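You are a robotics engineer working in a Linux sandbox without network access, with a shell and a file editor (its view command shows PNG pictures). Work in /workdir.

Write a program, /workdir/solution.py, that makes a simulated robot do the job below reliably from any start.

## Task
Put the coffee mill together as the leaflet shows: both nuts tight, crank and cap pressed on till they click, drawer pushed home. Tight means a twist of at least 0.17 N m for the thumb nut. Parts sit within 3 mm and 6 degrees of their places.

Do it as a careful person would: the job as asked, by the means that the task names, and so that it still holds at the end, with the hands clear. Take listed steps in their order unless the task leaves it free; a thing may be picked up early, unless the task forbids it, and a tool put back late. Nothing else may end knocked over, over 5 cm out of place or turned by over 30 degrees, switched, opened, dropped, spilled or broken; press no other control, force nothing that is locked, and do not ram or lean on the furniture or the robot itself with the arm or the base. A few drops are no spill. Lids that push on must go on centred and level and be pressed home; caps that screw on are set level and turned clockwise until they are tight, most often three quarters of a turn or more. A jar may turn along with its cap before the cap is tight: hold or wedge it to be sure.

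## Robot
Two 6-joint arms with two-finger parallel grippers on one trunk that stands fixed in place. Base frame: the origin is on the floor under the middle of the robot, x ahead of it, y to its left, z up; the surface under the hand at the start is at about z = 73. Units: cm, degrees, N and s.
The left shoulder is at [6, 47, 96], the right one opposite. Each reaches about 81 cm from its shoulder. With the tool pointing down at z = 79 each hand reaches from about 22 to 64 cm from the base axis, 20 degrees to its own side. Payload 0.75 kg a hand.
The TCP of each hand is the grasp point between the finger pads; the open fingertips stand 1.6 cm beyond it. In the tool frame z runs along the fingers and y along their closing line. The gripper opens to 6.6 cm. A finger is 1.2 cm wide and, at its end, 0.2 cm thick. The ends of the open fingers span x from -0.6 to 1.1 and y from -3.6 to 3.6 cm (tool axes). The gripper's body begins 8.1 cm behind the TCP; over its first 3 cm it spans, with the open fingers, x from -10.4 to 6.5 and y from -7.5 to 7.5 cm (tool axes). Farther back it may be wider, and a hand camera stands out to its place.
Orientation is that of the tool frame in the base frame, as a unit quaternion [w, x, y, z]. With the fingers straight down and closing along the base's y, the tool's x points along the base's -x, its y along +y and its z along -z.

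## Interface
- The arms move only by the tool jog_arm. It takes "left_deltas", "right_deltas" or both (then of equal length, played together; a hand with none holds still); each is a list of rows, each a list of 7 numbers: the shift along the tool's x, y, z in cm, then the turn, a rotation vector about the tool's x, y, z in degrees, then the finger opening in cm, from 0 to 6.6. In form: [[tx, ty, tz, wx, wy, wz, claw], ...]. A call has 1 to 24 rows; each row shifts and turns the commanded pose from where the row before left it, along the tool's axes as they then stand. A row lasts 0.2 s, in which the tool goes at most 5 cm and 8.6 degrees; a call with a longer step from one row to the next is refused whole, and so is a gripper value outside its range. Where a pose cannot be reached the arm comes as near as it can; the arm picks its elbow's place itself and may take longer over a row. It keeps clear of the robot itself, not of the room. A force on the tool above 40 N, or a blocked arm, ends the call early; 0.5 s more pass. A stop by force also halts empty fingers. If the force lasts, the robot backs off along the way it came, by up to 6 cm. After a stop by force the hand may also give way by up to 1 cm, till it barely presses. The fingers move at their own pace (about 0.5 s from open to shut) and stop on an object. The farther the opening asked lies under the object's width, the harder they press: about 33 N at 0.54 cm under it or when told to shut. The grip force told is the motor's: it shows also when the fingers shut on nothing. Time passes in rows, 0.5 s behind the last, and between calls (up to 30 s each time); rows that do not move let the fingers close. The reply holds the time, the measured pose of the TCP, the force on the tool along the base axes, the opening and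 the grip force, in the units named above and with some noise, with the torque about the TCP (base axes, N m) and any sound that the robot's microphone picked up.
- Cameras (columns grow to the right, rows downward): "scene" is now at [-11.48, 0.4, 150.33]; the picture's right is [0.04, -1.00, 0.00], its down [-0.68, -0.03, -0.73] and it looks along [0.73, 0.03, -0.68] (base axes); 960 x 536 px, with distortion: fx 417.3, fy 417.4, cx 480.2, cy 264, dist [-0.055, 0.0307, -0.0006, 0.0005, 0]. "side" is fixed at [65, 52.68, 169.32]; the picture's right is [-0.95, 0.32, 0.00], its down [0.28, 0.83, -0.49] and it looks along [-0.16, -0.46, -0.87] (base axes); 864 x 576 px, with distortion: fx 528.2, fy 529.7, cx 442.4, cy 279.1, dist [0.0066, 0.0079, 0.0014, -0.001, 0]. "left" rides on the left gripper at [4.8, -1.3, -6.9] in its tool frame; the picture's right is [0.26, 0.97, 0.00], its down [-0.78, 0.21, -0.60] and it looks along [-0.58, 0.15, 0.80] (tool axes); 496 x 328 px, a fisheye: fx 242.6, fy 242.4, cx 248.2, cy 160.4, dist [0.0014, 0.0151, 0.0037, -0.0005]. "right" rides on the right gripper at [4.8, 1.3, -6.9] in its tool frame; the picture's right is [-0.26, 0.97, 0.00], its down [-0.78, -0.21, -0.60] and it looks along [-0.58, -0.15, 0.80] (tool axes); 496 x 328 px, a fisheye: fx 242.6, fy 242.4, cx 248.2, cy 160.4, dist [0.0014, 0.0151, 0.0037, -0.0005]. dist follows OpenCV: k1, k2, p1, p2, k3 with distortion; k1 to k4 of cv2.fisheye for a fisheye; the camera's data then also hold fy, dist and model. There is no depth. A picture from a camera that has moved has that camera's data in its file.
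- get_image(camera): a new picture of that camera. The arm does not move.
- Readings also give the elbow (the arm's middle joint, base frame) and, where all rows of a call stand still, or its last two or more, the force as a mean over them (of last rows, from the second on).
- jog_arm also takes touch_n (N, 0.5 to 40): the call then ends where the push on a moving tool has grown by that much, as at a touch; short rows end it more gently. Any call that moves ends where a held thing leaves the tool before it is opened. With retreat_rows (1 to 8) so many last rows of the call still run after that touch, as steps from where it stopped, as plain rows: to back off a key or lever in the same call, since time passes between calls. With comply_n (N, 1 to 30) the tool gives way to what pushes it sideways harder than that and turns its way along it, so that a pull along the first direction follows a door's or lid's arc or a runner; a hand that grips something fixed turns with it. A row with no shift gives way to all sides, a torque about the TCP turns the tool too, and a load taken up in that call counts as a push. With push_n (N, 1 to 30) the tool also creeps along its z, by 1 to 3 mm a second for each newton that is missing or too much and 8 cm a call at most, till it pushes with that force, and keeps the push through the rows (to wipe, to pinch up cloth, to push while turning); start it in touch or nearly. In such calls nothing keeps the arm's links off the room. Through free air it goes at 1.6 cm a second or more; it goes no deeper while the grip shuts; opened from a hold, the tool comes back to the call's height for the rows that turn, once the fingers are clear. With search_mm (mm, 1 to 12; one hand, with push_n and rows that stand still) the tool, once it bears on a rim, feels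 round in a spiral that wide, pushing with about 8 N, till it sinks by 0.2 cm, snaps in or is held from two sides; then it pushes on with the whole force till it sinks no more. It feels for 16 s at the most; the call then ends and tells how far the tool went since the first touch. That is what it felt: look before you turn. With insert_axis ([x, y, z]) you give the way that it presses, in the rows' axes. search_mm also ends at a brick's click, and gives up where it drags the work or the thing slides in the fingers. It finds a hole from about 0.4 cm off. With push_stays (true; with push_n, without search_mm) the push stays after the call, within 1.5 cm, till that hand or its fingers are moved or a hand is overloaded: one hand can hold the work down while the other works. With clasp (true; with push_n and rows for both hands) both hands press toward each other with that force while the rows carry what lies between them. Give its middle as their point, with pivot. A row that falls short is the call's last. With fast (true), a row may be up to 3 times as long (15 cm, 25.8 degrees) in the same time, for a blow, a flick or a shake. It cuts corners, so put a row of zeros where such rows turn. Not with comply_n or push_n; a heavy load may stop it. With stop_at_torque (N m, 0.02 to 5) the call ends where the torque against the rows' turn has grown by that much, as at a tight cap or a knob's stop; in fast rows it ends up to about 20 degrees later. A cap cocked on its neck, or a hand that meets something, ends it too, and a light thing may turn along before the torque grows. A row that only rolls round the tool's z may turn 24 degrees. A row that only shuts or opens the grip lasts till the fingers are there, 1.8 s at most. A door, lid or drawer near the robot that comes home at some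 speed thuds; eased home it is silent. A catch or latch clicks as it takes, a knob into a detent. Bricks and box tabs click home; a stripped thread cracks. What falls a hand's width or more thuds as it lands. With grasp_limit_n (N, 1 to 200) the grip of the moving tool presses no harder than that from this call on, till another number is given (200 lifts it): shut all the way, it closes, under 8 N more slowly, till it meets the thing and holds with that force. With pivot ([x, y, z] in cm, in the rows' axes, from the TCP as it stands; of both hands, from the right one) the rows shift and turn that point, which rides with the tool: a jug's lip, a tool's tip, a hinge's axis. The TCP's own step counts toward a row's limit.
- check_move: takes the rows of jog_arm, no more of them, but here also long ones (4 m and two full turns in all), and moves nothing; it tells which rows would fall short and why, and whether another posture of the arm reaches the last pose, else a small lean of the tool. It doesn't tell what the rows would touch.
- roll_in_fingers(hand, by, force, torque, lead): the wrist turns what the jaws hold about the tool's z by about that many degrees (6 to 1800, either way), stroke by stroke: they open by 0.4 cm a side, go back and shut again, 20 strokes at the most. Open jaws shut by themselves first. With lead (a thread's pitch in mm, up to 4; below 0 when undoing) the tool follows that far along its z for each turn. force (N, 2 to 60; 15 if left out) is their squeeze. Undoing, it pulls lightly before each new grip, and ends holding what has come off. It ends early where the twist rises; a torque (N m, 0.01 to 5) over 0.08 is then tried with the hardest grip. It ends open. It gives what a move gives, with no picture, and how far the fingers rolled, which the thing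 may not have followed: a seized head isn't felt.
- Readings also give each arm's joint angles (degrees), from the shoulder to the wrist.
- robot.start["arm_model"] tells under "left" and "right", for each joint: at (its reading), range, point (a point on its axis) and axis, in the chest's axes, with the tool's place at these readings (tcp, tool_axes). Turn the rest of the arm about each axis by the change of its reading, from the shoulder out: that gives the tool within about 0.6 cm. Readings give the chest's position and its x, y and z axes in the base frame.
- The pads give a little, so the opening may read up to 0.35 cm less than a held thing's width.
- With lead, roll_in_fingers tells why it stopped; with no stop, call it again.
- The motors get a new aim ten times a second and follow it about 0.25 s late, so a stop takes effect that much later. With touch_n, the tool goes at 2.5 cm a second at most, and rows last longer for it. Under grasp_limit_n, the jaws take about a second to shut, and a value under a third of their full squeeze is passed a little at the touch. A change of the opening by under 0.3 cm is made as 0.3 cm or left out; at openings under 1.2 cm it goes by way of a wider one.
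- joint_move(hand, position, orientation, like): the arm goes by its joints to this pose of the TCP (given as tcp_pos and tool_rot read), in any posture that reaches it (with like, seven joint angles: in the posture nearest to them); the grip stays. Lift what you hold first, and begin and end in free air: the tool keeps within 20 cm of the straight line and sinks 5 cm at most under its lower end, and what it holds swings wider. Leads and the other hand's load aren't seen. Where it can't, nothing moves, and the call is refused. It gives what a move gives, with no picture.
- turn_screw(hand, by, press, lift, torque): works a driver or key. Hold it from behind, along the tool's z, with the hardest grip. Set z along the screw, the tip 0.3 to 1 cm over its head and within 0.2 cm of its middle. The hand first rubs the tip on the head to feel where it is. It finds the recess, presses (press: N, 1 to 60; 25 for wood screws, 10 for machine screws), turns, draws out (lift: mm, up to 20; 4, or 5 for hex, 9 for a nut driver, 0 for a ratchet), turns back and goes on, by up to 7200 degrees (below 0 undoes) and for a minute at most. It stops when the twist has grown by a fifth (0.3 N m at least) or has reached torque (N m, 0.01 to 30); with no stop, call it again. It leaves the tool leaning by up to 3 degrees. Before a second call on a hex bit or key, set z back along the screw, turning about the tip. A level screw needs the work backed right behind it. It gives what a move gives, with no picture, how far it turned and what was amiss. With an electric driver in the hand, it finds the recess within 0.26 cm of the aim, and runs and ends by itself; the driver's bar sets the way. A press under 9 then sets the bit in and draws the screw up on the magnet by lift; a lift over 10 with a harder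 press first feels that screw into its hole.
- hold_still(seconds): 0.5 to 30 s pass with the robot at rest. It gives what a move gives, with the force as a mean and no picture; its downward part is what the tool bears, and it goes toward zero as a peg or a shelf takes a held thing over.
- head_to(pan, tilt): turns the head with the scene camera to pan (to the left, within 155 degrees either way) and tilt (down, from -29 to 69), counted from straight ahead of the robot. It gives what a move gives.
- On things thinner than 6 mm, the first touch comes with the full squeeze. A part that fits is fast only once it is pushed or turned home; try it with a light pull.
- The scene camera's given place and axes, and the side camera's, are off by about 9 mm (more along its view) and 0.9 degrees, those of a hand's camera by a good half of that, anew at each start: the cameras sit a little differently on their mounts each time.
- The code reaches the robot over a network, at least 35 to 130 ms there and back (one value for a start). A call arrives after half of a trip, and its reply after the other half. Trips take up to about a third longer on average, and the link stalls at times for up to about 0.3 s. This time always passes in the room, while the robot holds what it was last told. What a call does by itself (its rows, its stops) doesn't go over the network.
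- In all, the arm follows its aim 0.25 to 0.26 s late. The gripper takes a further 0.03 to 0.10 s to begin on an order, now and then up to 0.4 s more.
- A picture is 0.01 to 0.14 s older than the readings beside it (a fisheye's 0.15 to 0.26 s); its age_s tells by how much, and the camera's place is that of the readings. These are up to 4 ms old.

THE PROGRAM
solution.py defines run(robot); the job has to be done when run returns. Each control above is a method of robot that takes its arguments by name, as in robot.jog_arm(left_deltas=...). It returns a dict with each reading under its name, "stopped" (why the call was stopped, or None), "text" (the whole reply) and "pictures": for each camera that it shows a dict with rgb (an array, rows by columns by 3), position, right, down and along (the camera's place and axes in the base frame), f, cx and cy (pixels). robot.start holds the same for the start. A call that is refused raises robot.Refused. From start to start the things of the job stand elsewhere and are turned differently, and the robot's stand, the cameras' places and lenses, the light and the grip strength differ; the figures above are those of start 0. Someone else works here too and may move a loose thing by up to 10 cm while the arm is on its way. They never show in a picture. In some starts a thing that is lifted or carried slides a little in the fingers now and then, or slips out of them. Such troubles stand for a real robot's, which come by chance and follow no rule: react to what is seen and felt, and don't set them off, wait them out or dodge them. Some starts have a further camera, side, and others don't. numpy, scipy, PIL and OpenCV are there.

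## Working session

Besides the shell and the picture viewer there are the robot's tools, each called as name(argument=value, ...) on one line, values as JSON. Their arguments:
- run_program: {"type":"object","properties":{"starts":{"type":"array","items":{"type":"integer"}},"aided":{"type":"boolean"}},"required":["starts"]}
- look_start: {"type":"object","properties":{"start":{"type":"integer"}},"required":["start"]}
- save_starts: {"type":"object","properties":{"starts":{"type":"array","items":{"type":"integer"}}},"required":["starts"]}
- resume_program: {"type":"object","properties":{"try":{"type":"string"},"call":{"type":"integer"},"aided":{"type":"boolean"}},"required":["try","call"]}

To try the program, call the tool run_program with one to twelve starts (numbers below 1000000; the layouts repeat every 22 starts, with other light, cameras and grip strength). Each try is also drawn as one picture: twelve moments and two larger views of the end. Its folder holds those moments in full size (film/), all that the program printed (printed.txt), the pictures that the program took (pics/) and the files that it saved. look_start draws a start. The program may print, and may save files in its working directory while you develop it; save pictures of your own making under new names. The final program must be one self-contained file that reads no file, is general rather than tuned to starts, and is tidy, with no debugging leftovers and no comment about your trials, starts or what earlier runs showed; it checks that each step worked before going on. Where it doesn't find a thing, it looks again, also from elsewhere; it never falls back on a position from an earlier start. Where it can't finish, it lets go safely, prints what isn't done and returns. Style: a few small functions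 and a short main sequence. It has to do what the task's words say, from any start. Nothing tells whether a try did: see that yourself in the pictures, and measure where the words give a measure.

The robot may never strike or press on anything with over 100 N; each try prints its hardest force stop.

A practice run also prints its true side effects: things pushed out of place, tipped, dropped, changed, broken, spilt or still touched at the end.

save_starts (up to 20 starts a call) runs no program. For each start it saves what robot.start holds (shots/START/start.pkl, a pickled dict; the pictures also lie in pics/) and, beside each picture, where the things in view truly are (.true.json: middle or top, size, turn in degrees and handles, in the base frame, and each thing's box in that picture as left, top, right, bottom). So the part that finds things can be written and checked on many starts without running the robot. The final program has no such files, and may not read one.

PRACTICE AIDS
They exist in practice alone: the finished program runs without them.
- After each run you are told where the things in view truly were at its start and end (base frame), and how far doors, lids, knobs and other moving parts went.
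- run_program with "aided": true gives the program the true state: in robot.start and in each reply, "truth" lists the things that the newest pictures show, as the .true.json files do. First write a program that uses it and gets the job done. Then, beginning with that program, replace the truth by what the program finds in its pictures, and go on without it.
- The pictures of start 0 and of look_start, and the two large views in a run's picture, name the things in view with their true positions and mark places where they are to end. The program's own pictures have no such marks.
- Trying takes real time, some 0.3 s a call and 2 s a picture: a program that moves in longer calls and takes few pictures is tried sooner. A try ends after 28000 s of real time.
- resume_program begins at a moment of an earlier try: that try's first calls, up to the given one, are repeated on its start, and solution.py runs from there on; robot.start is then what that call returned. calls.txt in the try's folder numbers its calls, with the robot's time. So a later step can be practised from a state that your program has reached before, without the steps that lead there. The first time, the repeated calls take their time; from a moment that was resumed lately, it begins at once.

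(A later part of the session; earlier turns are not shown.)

```bash
cd /workdir && cat src/d_arm.py
```

```text
# ---------------------------------------------------------------- the arms

UPPER_ARM, FOREARM, WRIST_TO_TOOL, ELBOW_OFFSET = 30.58, 30.0, 19.98, 11.25
JOINT_RANGE = np.array([[-120, -80, 30, -165, 12, -168], [120, 68.5, 160, 165, 120, 168]])
WIDE_OPEN = 6.6
TOOL = shift([0.41, 0, -0.12])                              # the fingers' own frame in that of the readings
SOFTNESS = np.array([0.115, 0.115, 0.1, 0.4, 0.26, 0.5])    # degrees that a joint gives for each N cm per degree


class Trouble(Exception):
    """Something that stops the present step."""


def forward(shoulder, q):
    waist, lift, elbow, twist, pitch, roll = np.moveaxis(q, -1, 0)
    return (shift(shoulder) @ spin(Z, waist) @ spin(Y, lift + ELBOW_OFFSET) @ shift(UPPER_ARM * Z) @ spin(Y, elbow - ELBOW_OFFSET)
            @ shift(FOREARM * Z) @ spin(Z, twist) @ spin(Y, pitch) @ spin(Z, roll) @ shift(WRIST_TO_TOOL * Z))


def inverse(shoulder, T):
    """The joints for a tool pose; out of reach, the elbow comes out straight."""
    wrist = place(T) - WRIST_TO_TOOL * axis_z(T) - shoulder
    span = np.minimum(norm(wrist, axis=-1), UPPER_ARM + FOREARM - 1e-6)
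    elbow = np.degrees(np.arccos(np.clip((span ** 2 - UPPER_ARM ** 2 - FOREARM ** 2) / (2 * UPPER_ARM * FOREARM), -1, 1)))
    lift = angle_between(wrist, Z) - np.degrees(np.arcsin(FOREARM * np.sin(np.radians(elbow)) / span))
    M = spin(Y, -lift - elbow) @ spin(Z, -bearing(wrist)) @ T
    return np.stack([bearing(wrist), lift - ELBOW_OFFSET, elbow + ELBOW_OFFSET, bearing(axis_z(M)),
                     angle_between(axis_z(M), Z), bearing(M[..., 2, :2] * [-1, 1])], -1)


def lag(q):
    """How far the joints' aims must lead them: the mean, and what friction adds in the way that they move."""
    reach = norm(place(forward(np.zeros(3), q))[:2]) / 60
    return np.array([0, 0.41 - 1.56 * reach, -0.5, 0, -0.1, 0]), np.array([0.11, 0.13 + 0.75 * reach, 0.4, 0.17, 0.14, 0.13])


def strain(q):
    """A cost that grows toward the ends of the joints' useful range and is infinite beyond them."""
    margin = np.minimum(q - JOINT_RANGE[0], JOINT_RANGE[1] - q)
    return np.where(margin.min(-1) > 0, np.exp(-np.abs(margin) / [5, 5, 9, 10, 8, 10]).sum(-1), np.inf)


def finger_section(z):
    """The ends in x and in y of a finger's cross-section."""
    back = (FINGERTIP - z) / 5.3
    return (-0.5 - 1.89 * back, 0.48 + 1.05 * back), (0.52 * back, 0.16 + 2.35 * back)


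def finger_shape(side, ends):
    return Shape(Hull("", [(x, side * y, z) for z in ends for x, y in itertools.product(*finger_section(z))]))


def hand_balls():
    """Balls that fill the hand: x, y, z, radius, and the share of the finger opening that adds to y."""
    balls = [(x, 1.6, z, 1.15) for x in (-1.9, -0.3, 1.3) for z in (-5.2, -7)]
    for z in (1.5, 1.15, 0.7, 0.1, -0.7, -1.6, -2.6, -3.7):
        (left, right), (inner, outer) = finger_section(z)
        r = (outer - inner) / 2
        balls += [(x, inner + r, z, r) for x in np.linspace(left + r, right - r, 3)]
    balls = [(x, side * y, z, r, side / 2) for x, y, z, r in balls for side in (1, -1)]
    balls += [(x, y, -9.7, 1.9, 0) for x in (-1.9, 1.1) for y in (-6, -3, 0, 3, 6)]
    balls += [(x, y, z, 1.9, 0) for x in (-6.3, -9.2) for y in (-1.1, 1.1) for z in (-10.1, -12.7)]
    balls += [(x, y, z, r, 0) for x, z, r in ((4.9, -7.5, 1.3), (3.8, -10, 1.7)) for y in (-1.5, 1.5)]
    return np.array(balls + [(-0.4, 0, z, 3.7, 0) for z in (-13, -17, -21)])


BALLS = hand_balls()
FINGERS = {side: (finger_shape(side, (FINGERTIP, -3.7)), Shape(block("", (-2.7, 2.1), (0.55 * side, 2.65 * side), (-8.1, -3.7))))
           for side in (1, -1)}
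PALM = Shape(block("", (-3.4, 2.6), (-7.5, 7.5), (-11, -8)), block("", (-10.8, 2.6), (-2.8, 2.8), (-24, -8.5)))


class Arm:
    """One arm. `hand` is where its fingers truly are: the readings, corrected by `bias` and `tool`.

    `claim` lists joints that it is about to pass, so that the other arm keeps out of the way.
    """

    def __init__(self, robot, side):
        self.robot, self.side = robot, side
        self.shoulder = np.array([6.0, 47 if side == "left" else -47, 96])
        self.bias, self.tool, self.doubt = np.zeros(6), TOOL, (1.2, 3)
        self.claw, self.load, self.claim, self.clicks = WIDE_OPEN, None, [], 0
        self.read(robot.start)
        self.sent = forward(self.shoulder, self.q + lag(self.q)[0])
        self.given_mount = inv(self.told) @ camera_pose(robot.start["pictures"][side])
        self.mount = inv(self.tool) @ self.given_mount

    def pose_at(self, q):
        return forward(self.shoulder, q + self.bias) @ self.tool

    def joints_for(self, hand):
        return inverse(self.shoulder, hand @ inv(self.tool)) - self.bias

    def read(self, reply):
        told = shift(reply[self.side + "_tcp_pos"])
        told[:3, :3] = Rotation.from_quat(np.roll(reply[self.side + "_tool_rot"], -1)).as_matrix()
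        self.gap, self.force, self.torque = [np.array(reply[self.side + name]) for name in ("_finger_gap", "_ft_force", "_torque")]
        self.clicks += any(sound in reply.get("text", "") for sound in ("snap", "click"))
        self.note(told)

    def note(self, told):
        self.told, self.q = told, inverse(self.shoulder, told)
        self.hand = Body(None, self.pose_at(self.q), self.doubt)
        self.fingers = [Body(FINGERS[side][k], shift(side * self.gap / 2 * Y), parent=self.hand) for k in (0, 1) for side in (1, -1)]
        if self.load:
            self.load.parent = self.hand

    def position(self):
        return place(self.hand.anchor)

    def corrected(self, pose):
        """A pose from the last fit, as the arm's readings will show it."""
        return self.hand.anchor @ inv(self.hand.pose) @ pose

    def balls(self, q, gap):
        """Centres of the balls that fill hand and forearm at these joints, and their radii."""
        hand = self.pose_at(q)
        centres = carry(hand, BALLS[:, :3] + np.multiply.outer(np.multiply.outer(gap, BALLS[:, 4]), Y))
        elbow = self.shoulder + UPPER_ARM * axis_z(spin(Z, q[..., 0]) @ spin(Y, q[..., 1] + ELBOW_OFFSET))
        forearm = np.linspace(elbow, centres[..., -1, :], 5, endpoint=False, axis=-2)
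        return np.concatenate([centres, forearm], -2), np.r_[BALLS[:, 3], [3.7] * 5]

    def play(self, poses, **options):
        """Sends the tool's aim through these poses. Returns why it was stopped, if it was."""
        rows = []
        for goal in poses:
            start, whole = self.sent, difference(goal, self.sent)
            count = int(max(norm(whole[:3]) / 4.8, norm(whole[3:]) / 8.3)) + 1
            for k in range(1, count + 1):
                step = inv(self.sent) @ nudge(start, whole * k / count)
                row = np.r_[place(step), turn_of(step)].round(2)
                self.sent = self.sent @ shift(row[:3]) @ turn(row[3:])
                rows.append([*row.tolist(), float(self.claw)])
        for first in range(0, len(rows), 24):
            reply = self.robot.jog_arm(**{self.side + "_deltas": rows[first:first + 24]}, **options)
            self.read(reply)
            if reply["stopped"] or options:    # the robot has chosen its own aim: the less the hand leans, the more it leads
                self.sent = forward(self.shoulder, self.q + np.clip(1 - self.force[2] / 6.5, 0, 1) * lag(self.q)[0])
            if reply["stopped"]:
                return reply["stopped"]
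        return None

    def lead(self):
        return inverse(self.shoulder, self.sent) - self.q

    def grip(self, claw):
        self.claw = min(claw, WIDE_OPEN)
        self.play([self.sent] * 2)

    def relax(self):
        """Takes back any push, so that the arm just bears itself where it is."""
        self.play([forward(self.shoulder, self.q + lag(self.q)[0])] * 2)

    def feel_for_hole(self):
        """Presses the load down lightly and moves it round in a spiral until it sinks."""
        self.play([self.sent] * 3, push_n=6, search_mm=4, insert_axis=(-self.sent[2, :3]).tolist())
        self.relax()

    def follow(self, path, pace=3.5, claw=None, force=None):
        """Sets the claw, then moves by these joints at `pace` cm a row, leading each by its sag and play.

        A hand that is in touch with something is given the force with which it is to press on that.
        """
        poses, q, lead = [], self.q, self.lead()
        if claw is not None:
            self.claw, poses = claw, [self.sent]
        for goal in path:
            moves, (sag, play) = np.tanh((goal - q) / 0.3), lag(goal)
            before, lead = lead, sag + play * moves + np.clip(lead - sag, -play, play) * (1 - np.abs(moves))
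            thrust = 0 if force is None else SOFTNESS * (place(self.pose_at(goal + np.eye(6)) - self.pose_at(goal)) @ force)
            count = int(norm((goal - q) * [1.1, 1.1, 0.8, 0.45, 0.45, 0.45]) / pace) + 1
            steps = np.linspace(q, goal, count + 1)[int(np.abs(lead - before).max() < 0.2):]
            poses += list(forward(self.shoulder, steps + lead + thrust))
            q = goal
        stopped = self.play(poses + poses[-1:])
        if stopped:
            raise Trouble(f"the {self.side} arm was {stopped.split(';')[0]}")
        if force is None:
            self.sent = forward(self.shoulder, self.q + 0.8 * self.lead() + 0.2 * lead)

    def move_straight(self, goal, pace=1.5):
        whole = difference(goal, self.hand.anchor)
        count = int(max(norm(whole[:3]) / 2.5, norm(whole[3:]) / 8)) + 1
        self.follow(self.joints_for(nudge(self.hand.anchor, np.outer(np.arange(1, count + 1) / count, whole))), pace)

    def withdraw(self, step):
        self.move_straight(shift(step) @ self.hand.anchor)

    def twitch(self, step, tip, way):
        """Makes a small step of the tip, as far as it can with joints that need not first cross their play."""
        weight = np.diag([1, 1, 1, 0.1, 0.1, 0.1])
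        weight[:3, :3] -= 0.5 * np.outer(way, way)
        slope = weight @ difference(self.pose_at(self.q + np.eye(6)) @ tip, self.hand.anchor @ tip).T
        lead, moves, (sag, play) = self.lead(), np.linalg.solve(slope, weight @ step), lag(self.q)
        ahead = np.clip(play - np.sign(moves) * (lead - sag), 0, 2 * play)
        free = np.abs(moves) > [0, 0.2 * ahead[1] * (moves[1] < 0), 0.15 + 0.2 * ahead[2], 0, 0, 0]
        moves[~free], moves[free] = 0, np.linalg.lstsq(slope[:, free], weight @ step, rcond=0.01)[0]
        lead += moves + 0.7 * np.tanh(moves / 0.1) * np.clip(play - np.sign(moves) * (lead - sag), 0, 2 * play)
        return self.play([forward(self.shoulder, self.q + lead)])

    def ease(self, goal, tip=np.eye(4), way=Z, tolerance=0.1, pace=0.3, give=0.7):
        """Brings the tip, a frame on the hand, to goal against `way`, steering by the readings in short steps.

        Returns False where it is held up so that its aim gets `give` cm ahead of it.
        """
        ahead, error = 0.0, difference(goal, self.hand.anchor @ tip)
        for _ in range(12 + int(2 * norm(error[:3]) / pace)):
            left = -error[:3] @ way
            aside = error[:3] + left * way
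            if left < 0.08 and (norm(aside) < tolerance or left < -0.12):
                break
            advance = np.clip(0.6 * left, 0.08, pace) if left > 0.08 + 1.5 * max(0, norm(aside) - tolerance) else 0
            stopped = self.twitch(np.r_[0.7 * aside - advance * way, 0.5 * error[3:]], tip, way)
            error = difference(goal, self.hand.anchor @ tip)
            ahead = max(0.0, ahead + advance - max(0.0, left + error[:3] @ way))
            if stopped or ahead > give:
                return False
        return True

    def press(self, tip, way, limit):
        """Presses the tip against `way`, harder step by step, and keeps it from straying, until something clicks."""
        goal, heard = self.hand.anchor @ tip, self.clicks
        for _ in range(30):
            error = difference(goal, self.hand.anchor @ tip)
            stopped = self.twitch(np.r_[error[:3] - (error[:3] @ way + 0.35) * way, error[3:]], tip, way)
            if self.clicks > heard or stopped or self.force @ way > limit:
                break
        self.relax()
```

```bash
cd /workdir && cat src/e_plan.py src/b_parts.py
```

```text
# ---------------------------------------------------------------- the bench: what stands where, and how to get round it

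ROOM = Shape(block("", (-30, 19.5), (-62, 62), (0, 84)),          # the robot's own stand
             block("", (0, 120), (-90, -60), (0, 200)),           # the wall on the right
             block("", (56, 120), (-90, 90), (124, 200)))         # the cupboard overhead
SURROUNDS = Shape(block("table", (-60, 60), (-90, 90), (-20, TABLE)),  # in the board's frame: the table and the leaflet
                  Hull("", [(x, y, z) for y in (-8, 52) for x, z in ((14, TABLE), (24, 26), (40, 26), (40, TABLE))]))
GRADE = np.r_[np.clip(0.15 + 0.1 * (FINGERTIP - BALLS[:, 2]), 0, 1.3), [1.5] * 5]    # room wanted round each ball
LIFTS = np.outer([0, 1.2, 4], Z)


class Part(Body):
    """A part of the mill, with its `goal` in the box's frame; once it is built in, it has a `seat` and rides on the box."""

    def __init__(self, kind, pose, goal=None):
        super().__init__(kind.shape, pose)
        self.kind, self.goal, self.seat, self.views, self.tried = kind, goal, None, [], []

    def centre(self):
        return carry(self.world(), self.shape.middle)


def distances(points, bodies, limit=7.0):
    """How far each point is from the nearest body, up to limit."""
    flat = points.reshape(-1, 3)
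    found = np.full(len(flat), limit)
    for body in bodies:
        for solid in body.shape.solids:
            T = body.world() @ solid.at
            corners = carry(T, solid.corners)
            low, high = corners.min(0) - limit, corners.max(0) + limit
            near = np.flatnonzero((flat[:, 1] > low[1]) & (flat[:, 1] < high[1]) & (flat[:, 2] < high[2]))
            near = near[(flat[near, 0] > low[0]) & (flat[near, 0] < high[0])]
            if len(near):
                found[near] = np.minimum(found[near], solid.distance(carry(inv(T), flat[near])))
    return found.reshape(points.shape[:-1])


class Bench:
    def __init__(self, robot):
        self.robot, self.random = robot, np.random.default_rng(0)
        self.parts = [Part(kind, np.eye(4), kind.seats[i]) for kind, i in STEPS]
        self.arms = [Arm(robot, side) for side in ("left", "right")]
        self.board = Body(BOARD, shift([55, 0, 74.5]))
        self.mill, self.head = Body(BOX, np.eye(4), parent=self.board), None
        self.furniture = [Body(ROOM, np.eye(4)), Body(SURROUNDS, np.eye(4), parent=self.board)]

    def other(self, arm):
        return self.arms[1 - self.arms.index(arm)]

    def things(self, but=None):
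        return [self.mill, self.board] + [part for part in self.parts if part is not but]

    def seated(self):
        return [part for part in self.parts if part.seat is not None]

    def loose(self):
        return [part for part in self.parts if part.seat is None]

    @contextlib.contextmanager
    def keeping_high(self):
        """Keeps the hands above anything that may lie about unseen."""
        self.furniture.append(Body(Shape(block("", (-24, 18), (-48, 48), (TABLE, 11))), np.eye(4), parent=self.board))
        try:
            yield
        finally:
            self.furniture.pop()

    def snap(self, arm):
        """A view from the arm's camera."""
        picture = self.robot.get_image(camera=arm.side)["pictures"][arm.side]
        arm.note(camera_pose(picture) @ inv(arm.given_mount))
        other = self.other(arm)
        screens = self.things() + arm.fingers + other.fingers + [Body(PALM, other.hand.pose)]
        return View(picture, Body(None, arm.mount, parent=arm.hand), screens)

    def apart(self, arm, points):
        """How far points are from the other arm, where it is and where it is about to go."""
        other = self.other(arm)
        balls = [other.balls(q, other.gap + 1) for q in (other.q, *other.claim)]
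        return np.min([(cdist(points.reshape(-1, 3), centres) - radii).min(1) for centres, radii in balls], 0).reshape(points.shape[:-1])

    def room(self, arm, q):
        """The least free room round the arm and its load at each of these joints."""
        centres, radii = arm.balls(q, arm.gap)
        if arm.load:
            skin = carry(arm.load.pose, arm.load.shape.edges(99 * Z + X, 2.0)[0])
            centres, radii = np.concatenate([centres, carry(arm.pose_at(q), skin)], -2), np.r_[radii, np.zeros(len(skin))]
        free = np.minimum(distances(centres, self.things(but=arm.load) + self.furniture), self.apart(arm, centres) - 1.5)
        return (free - radii).min(-1)

    def travel(self, arm, goal):
        """Takes the arm to these joints by the safest of several ways: straight, over the top, or first aside."""
        def raised(q, height):
            lifts = q + np.outer(np.arange(40), [0, -1.5, 0.6, 0, 0, 0])
            return lifts[np.argmax(place(arm.pose_at(lifts))[:, 2] > height)]

        def risk(path):
            legs = [(a, b, np.abs(b - a) @ [1, 1, 1, 0.3, 0.3, 0.2]) for a, b in zip([arm.q] + path, path)]
            q = np.concatenate([np.linspace(a, b, int(length / 2.5) + 2)[1:] for a, b, length in legs])
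            room = self.room(arm, q)
            return np.exp(-room / 0.6).sum() + 0.003 * len(q), room.min()

        least = min(0, self.room(arm, arm.q[None])[0] - 0.1)
        direct = [[goal]] + [[raised(arm.q, height), raised(goal, height), goal] for height in range(84, 113, 7)]
        asides = arm.joints_for(shift(self.random.normal(0, 6, (40, 3))) @ arm.hand.anchor)
        detours = ([q, raised(q, 98), raised(goal, 98), goal] for q in asides if strain(q) < np.inf)
        for paths in (direct, detours):
            (_, room), path = min(((risk(path), path) for path in paths), key=lambda option: option[0], default=((0, -9), []))
            if room >= least:
                break
        else:
            raise Trouble(f"no free way for the {arm.side} arm")
        for q in path:
            if np.abs(q - arm.q).max() > 0.5 and not (q is not goal and np.array_equal(q, goal)):
                arm.follow([q], 3.0 if arm.load else 4.0)

    def park(self, arm):
        q = arm.joints_for(shift([33, 0.85 * arm.shoulder[1], 104]) @ aim(0, 0))
        if np.abs(q - arm.q).max() > 3:
            self.travel(arm, q)

    def viewpoint(self, arm, target, azimuth, elevation, distance):
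        """Joints from which the arm's camera sees target from about that direction and distance, or None."""
        count, draw = 5000, self.random.uniform
        turns = aim(bearing(target - arm.shoulder) + draw(-90, 90, count), draw(0, 65, count), draw(-170, 170, count))
        rays = turns[:, :3, :3] @ arm.mount[:3, :3] @ unit(np.array([0, -0.17, 1]))
        spans = distance + self.random.exponential(3, count)
        eyes = target - spans[:, None] * rays
        q = arm.joints_for(shift(eyes) @ turns @ shift(-place(arm.mount)))
        cost = angle_between(rays, axis_z(aim(azimuth, 90 - elevation))) + 2.5 * spans + 10 * strain(q) + 0.02 * np.abs(q - arm.q).sum(1)
        best = [i for i in np.argsort(cost)[:1500] if cost[i] < np.inf]
        screens = [b for b in self.things() if b.shape.distance(carry(inv(b.world()), target[None]))[0] > 0.6]
        for first in range(0, len(best), 25):
            some = best[first:first + 25]
            sight = distances(np.linspace(eyes[some], target, 24)[:-2], screens).min(0)
            free = np.flatnonzero((self.room(arm, q[some]) > 1.8) & (sight > 0.2))
            if len(free):
                return q[some[free[0]]]
        return None

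    def look(self, arm, target, azimuth, elevation, distance):
        """A list with the view of target from about there, or with none where the arm cannot get there."""
        q = self.viewpoint(arm, target, azimuth, elevation, distance)
        if q is None:
            return []
        self.travel(arm, q)
        return [self.snap(arm)]

    def look_from_side(self, arm, point, azimuth, elevation, distance):
        """Like look, with a point of the board's frame and an azimuth that are mirrored for the right arm."""
        side = np.sign(arm.shoulder[1])
        return self.look(arm, carry(self.board.pose, np.multiply(point, [1, side, 1])), -side * azimuth, elevation, distance)

    def hand_costs(self, arm, hands, gaps, shifts, bodies, least=0.0):
        """What it costs to bring the hand, open by gaps, to each of these poses from each of the shifts away."""
        tilt = angle_between(axis_z(hands), -Z)
        cost = np.where(tilt < 82, 0.15 * np.maximum(tilt - 62, 0), np.inf)
        gaps, tight = np.broadcast_to(gaps, cost.shape), np.full(len(cost), np.inf)
        for away in shifts:
            live = np.flatnonzero(cost < np.inf)
            q = arm.joints_for(shift(away) @ hands[live]) if len(live) else np.zeros((0, 6))
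            cost[live] += strain(q) / len(shifts)
            live, q = live[cost[live] < np.inf], q[cost[live] < np.inf]
            if not len(live):
                break
            centres, radii = arm.balls(q, gaps[live])
            tight[live] = np.minimum(tight[live], ((distances(centres, bodies, 5.5) - radii) / GRADE).min(1))
            cost[tight < least] = np.inf
        return cost + 3 * np.exp(-1.5 * np.maximum(tight, -1)) + 15 * np.maximum(0.3 - tight, 0)

    def grasp_costs(self, arm, part, pose, shifts, allowed=True, shunned=()):
        """For each grasp of the part at pose: its lowest cost over the part's turns, and that hand pose.

        A grasp costs more if it is like a shunned one.
        """
        kind = part.kind
        hands, allowed = pose @ kind.turns[:, None] @ kind.grasps, np.broadcast_to(allowed, len(kind.grasps))
        cost = np.full(hands.shape[:2], np.inf)
        cost[:, allowed] = self.hand_costs(
            arm, hands[:, allowed].reshape(-1, 4, 4), np.tile(opening(kind.widths[allowed]), len(hands)), shifts,
            self.things(but=part) + self.furniture + [Body(kind.shape, pose)]).reshape(len(hands), -1)
        for hand in shunned:
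            cost += 1.5 * (norm(difference(hand, hands) * [9, 9, 9, 1, 1, 1], axis=-1) < 30)
        return cost.min(0) + 0.15 / kind.depths, hands[cost.argmin(0), np.arange(len(kind.grasps))]

    def seating_costs(self, arm, part, seat):
        """What each grasp costs at the seat; more if it would not do with the part tipped a little in the fingers."""
        kind = part.kind
        cost = self.grasp_costs(arm, part, seat, seating_shifts(kind), kind.seating)[0].reshape(-1, len(LEANS))
        tipped = [np.clip(np.maximum(np.roll(cost, n, 1), np.roll(cost, -n, 1)), cost, cost + 5) for n in (1, 2)]
        return (0.4 * cost + 0.35 * tipped[0] + 0.25 * tipped[1]).ravel()

    def free_spot(self, part):
        """The roomiest place on the table that both hands reach."""
        spots = np.array([(x, y, place(self.board.pose)[2] + TABLE) for x in (30, 31.5, 33) for y in np.arange(-14, 15, 2)])
        room = distances(spots + 2 * Z, [p for p in self.parts if p is not part], 13.0)
        return spots[np.argmax(room - 0.12 * np.abs(spots[:, 1]) - 0.2 * np.abs(spots[:, 0] - 31))]

    def stopovers(self, part, rests):
        """Poses in which the part, lying in one of these ways, may be set down to be taken anew."""
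        kind, spot = part.kind, self.free_spot(part)
        return [resting(kind, spin(Z, yaw) @ rest, spot) for rest in rests
                for yaw in range(0, 1 if len(kind.turns) > 2 and abs(rest[2, 2]) > 0.9 else 360, 30)]

    def plan(self, part, seat, toll):
        """The first move (arm, grasp, hand pose, next pose) of the best chain to the part's seat, with a toll on each move."""
        kind, taken = part.kind, [self.grasp_costs(arm, part, part.world(), LIFTS, shunned=part.tried) for arm in self.arms]
        nodes = [np.array([cost for cost, _ in taken]), np.array([self.seating_costs(arm, part, seat) for arm in self.arms])]
        poses = [part.world(), seat]
        if (nodes[0] + nodes[1]).min() > toll + 1.5:
            poses += self.stopovers(part, [rest for rest in kind.rests if rest[2, 2] > max(-0.5, axis_z(part.world())[2] - 0.6)])
            nodes += [np.array([self.grasp_costs(arm, part, pose, LIFTS[::2])[0] for arm in self.arms]) for pose in poses[2:]]
        moves = np.array([[(a + b).min() + toll for b in nodes] for a in nodes])
        total = moves[0] + shortest_path(moves, directed=False, indices=1)
        step = 1 + np.argmin(total[1:])
        if total[step] == np.inf:
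            raise Trouble(f"no way to take the {kind.name}")
        side, grasp = np.unravel_index(np.argmin(nodes[0] + nodes[step]), nodes[0].shape)
        return self.arms[side], grasp, taken[side][1][grasp], poses[step]


def opening(width):
    return np.minimum(width + 1.4, WIDE_OPEN)


def seating_shifts(kind):
    top = kind.gates[0] + 2
    return np.outer(np.linspace(kind.proud, top, int(top / 2.5) + 2), kind.way)


def resting(kind, turned, spot):
    """The pose of a part that is turned so and lies with its middle over spot."""
    corners = carry(turned, kind.shape.corners)
    return shift(spot - np.r_[carry(turned, kind.shape.middle)[:2], corners[:, 2].min()]) @ turned


# ---------------------------------------------------------------- the mill and its parts

TABLE, BOARD_TOP, BOX_TOP, STUD_TOP, SPINDLE_TOP = -1.5, 0.0, 7.6, 9.33, 17.6   # heights in the mill's frame
BOARD_X, BOARD_Y = (-14, 12), (-35, 35)
STUDS = [(-4.44, 4.44), (4.44, -4.44)]
FINGERTIP = 1.6

BOARD = Shape(block("board", BOARD_X, BOARD_Y, (TABLE, BOARD_TOP)))
BOX = Shape(block("walnut", (-6.4, 6.4), (-6.4, 6.4), (0, 0.95)),
            *[block("walnut", (-5.6, 5.6), (2.92 * side, 5.6 * side), (0.95, 4.6)) for side in (1, -1)],
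            block("walnut", (-5.6, 5.6), (-5.6, 5.6), (4.6, 6.88)),
            block("brass", (-5.62, -5.1), (-3.05, 3.05), (5.14, 6.51)),
            block("walnut", (-5.98, 5.98), (-5.98, 5.98), (6.88, BOX_TOP)),
            Lathe("iron", [(1.35, 0), (2.09, 0), (2.09, 0.72), (1.5, 0.72), (1.35, 0.57)], shift(BOX_TOP * Z)),
            *[Lathe("steel", [(0, 0), (0.29, 0), (0.29, 1.65), (0.21, 1.73), (0, 1.73)], shift([*at, BOX_TOP])) for at in STUDS])


class Kind:
    """A sort of part; its frame has the origin under the middle of the end that goes in first.

    seats: where it goes, in the mill's frame. gates: distances from there, along `way`, at which it must be lined up.
    turns: turns that leave it as it was. rests: turns in which it lies on a flat top.
    pinches: (point, closing line, width, fit for seating) of the ways to hold it.
    proud: how far it stands out of its seat until it is screwed or pushed home. hang: how far it may do so at most.
    """

    def __init__(self, name, shape, seats, gates, turns, rests, pinches, depths=(0.45, 0.9), way=Z, proud=0.0, hang=0.3):
        self.name, self.shape, self.seats, self.gates = name, shape, seats, gates
        self.way, self.proud, self.hang = way, proud, hang
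        self.turns, self.rests, self.skin = turns, rests, shape.edges(99 * Z + X, 0.4 * shape.radius)[0]
        grasps = [(shift(point) @ line @ spin(Y, lean) @ shift(Z * (depth - FINGERTIP)), width, seating, depth)
                  for point, line, width, seating in pinches for depth in depths for lean in LEANS]
        self.grasps, self.widths, self.seating, self.depths = map(np.array, zip(*grasps))


LEANS = np.arange(0, 360, 6)
ROUND, HALF, NONE = spin(Z, np.arange(0, 360, 12)), spin(Z, np.array([0, 180])), spin(Z, np.array([0]))
UP, SIDE, DOWN = spin(X, np.array([0, 90, 180]))
ACROSS, ENDWISE = UP, SIDE                                                      # closing lines: along a part's y or z

SPINDLE = Kind("burr spindle", Shape(
    Lathe("iron", [(0, 0), (1.29, 0), (1.29, 0.79), (0.68, 2.62), (0, 2.62)]),
    Lathe("steel", [(0, 2.62), (0.49, 2.62), (0.49, 7.78), (0.34, 7.78), (0.34, 9.96), (0, 9.96)])),
    [shift(BOX_TOP * Z)], [0.72], ROUND, [UP, spin(X, 95.9)], [(5.2 * Z, ACROSS, 1.0, True)], (1.2,))
RING = Kind("burr ring", Shape(
    Lathe("iron", [(1.46, 0), (2.1, 0), (2.1, 1.57), (1.71, 1.57), (1.4, 1.28)])),
    [shift(8.32 * Z)], [9.28, 1.8], ROUND, [UP, SIDE, DOWN], [(z * Z, ACROSS, 4.1, True) for z in (0.8, 1.1)])
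HOPPER = Kind("bean hopper", Shape(
    Lathe("red", [(2.24, 0), (2.61, 0), (2.66, 2), (2.79, 3.2), (2.91, 5.39), (2.64, 5.39), (2.5, 3.2), (2.2, 2)]),
    *[block("red", (2.45 * side, 7.3 * side), (-0.97, 0.97), (0, 0.31)) for side in (1, -1)],
    *[Lathe("red", [(0.33, 0), (0.35, 0), (0.35, 0.315), (0.33, 0.315)], shift(6.28 * side * X)) for side in (1, -1)]),
    [shift(BOX_TOP * Z) @ spin(Z, -45)], [10, 2.27, 1.73], HALF, [UP, spin(X, 86.5), spin(X, -86.5), DOWN],
    [(4.3 * Z, spin(Z, line), 5.68, True) for line in range(0, 180, 15)], (0.9,))
NUT = Kind("thumb nut", Shape(
    Lathe("brass", [(0.32, 0), (0.63, 0), (0.63, 0.43), (1.235, 0.43), (1.235, 1.55), (0.32, 1.55)])),
    [shift([*at, 8.02]) for at in STUDS], [1.31], ROUND, [UP, SIDE, DOWN],
    [(z * Z, ACROSS, 2.4, True) for z in (0.7, 1.0, 1.2)] + [(0.78 * Z, ENDWISE, 1.55, False)], proud=0.6, hang=1.08)
LID = Kind("hopper lid", Shape(
    Lathe("brass", [(0.53, 0), (2.4, 0), (2.4, 0.56), (2.9, 0.56), (2.91, 1.51), (1.0, 1.72), (0.53, 1.72)])),
    [shift(12.4 * Z)], [5.2, 3.0], ROUND, [UP, SIDE, DOWN], [(z * Z, ACROSS, 5.6, True) for z in (0.95, 1.2)])
COLLAR = Kind("setting collar", Shape(
    Lathe("iron", [(0.65, 0), (1.585, 0), (1.585, 1.18), (0.65, 1.18), (0.5, 1.03), (0.5, 0.15)])),
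    [shift(14.12 * Z)], [3.48, 1.28], np.concatenate([ROUND, ROUND @ shift(1.18 * Z) @ DOWN]), [UP, SIDE],
    [(z * Z, ACROSS, 3.1, True) for z in (0.6, 0.85)] + [(0.59 * Z, ENDWISE, 1.18, False)])
CRANK = Kind("mill crank", Shape(
    Lathe("steel", [(0.4, 0), (1.0, 0), (1.0, 1.22), (0.4, 1.22)]),
    block("steel", (0.75, 8.1), (-0.59, 0.59), (0.01, 0.4)),
    Lathe("wood", [(0, 0.4), (0.68, 0.4), (1.19, 1.35), (1.19, 2.42), (1.0, 3.24), (0, 3.24)], shift(7.35 * X))),
    [shift(15.38 * Z) @ spin(Z, -90)], [2.22], NONE, [UP, spin(X, 85), spin(X, -85), DOWN @ spin(Y, 14)],
    [(Z, spin(Z, line), 2.04, True) for line in range(-45, 46, 15)]
    + [((7.35, 0, 1.95), spin(Z, line), 2.42, False) for line in range(0, 180, 30)] + [((7.35, 0, 1.62), ENDWISE, 3.24, False)],
    proud=0.2, hang=1.4)
CAP = Kind("spindle cap", Shape(
    Lathe("brass", [(0.36, 0), (0.88, 0), (0.89, 1.05), (0.81, 1.52), (0.42, 1.8), (0, 1.8), (0, 1), (0.36, 1)])),
    [shift(16.6 * Z)], [1.0], ROUND, [UP, SIDE, DOWN],
    [(z * Z, ACROSS, 1.8, True) for z in (0.7, 0.95)] + [(0.9 * Z, ENDWISE, 1.8, False)], proud=0.2, hang=0.6)
DRAWER = Kind("grounds drawer", Shape(
    block("walnut", (-3.3, 3.3), (-9.09, -8.57), (0, 3.9)),
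    *[block("wood", (2.46 * side, 2.8 * side), (-8.57, 0), (0, 3.41)) for side in (1, -1)],
    *[block("wood", (-2.46, 2.46), ys, (0, 3.41)) for ys in ((-8.57, -8.23), (-0.34, 0))],
    block("wood", (-2.46, 2.46), (-8.23, -0.34), (0, 0.34)),
    Lathe("brass", [(0, 0), (0.36, 0), (0.36, 0.98), (0.77, 0.98), (0.77, 2.06), (0.62, 2.21), (0, 2.21)], shift([0, -9.09, 2.06]) @ spin(X, 90))),
    [shift([2.97, 0, 0.95]) @ spin(Z, -90)], [8.57], NONE, [UP],
    [((0, -10.67, 2.06), spin(Z, -90), 1.54, True), ((0, -4.57, 2.6), spin(Z, -90), 5.6, False)], (0.9,), -X, proud=4.2, hang=5.8)

STEPS = [(SPINDLE, 0), (RING, 0), (HOPPER, 0), (NUT, 0), (NUT, 1), (LID, 0), (COLLAR, 0), (CRANK, 0), (CAP, 0), (DRAWER, 0)]
```

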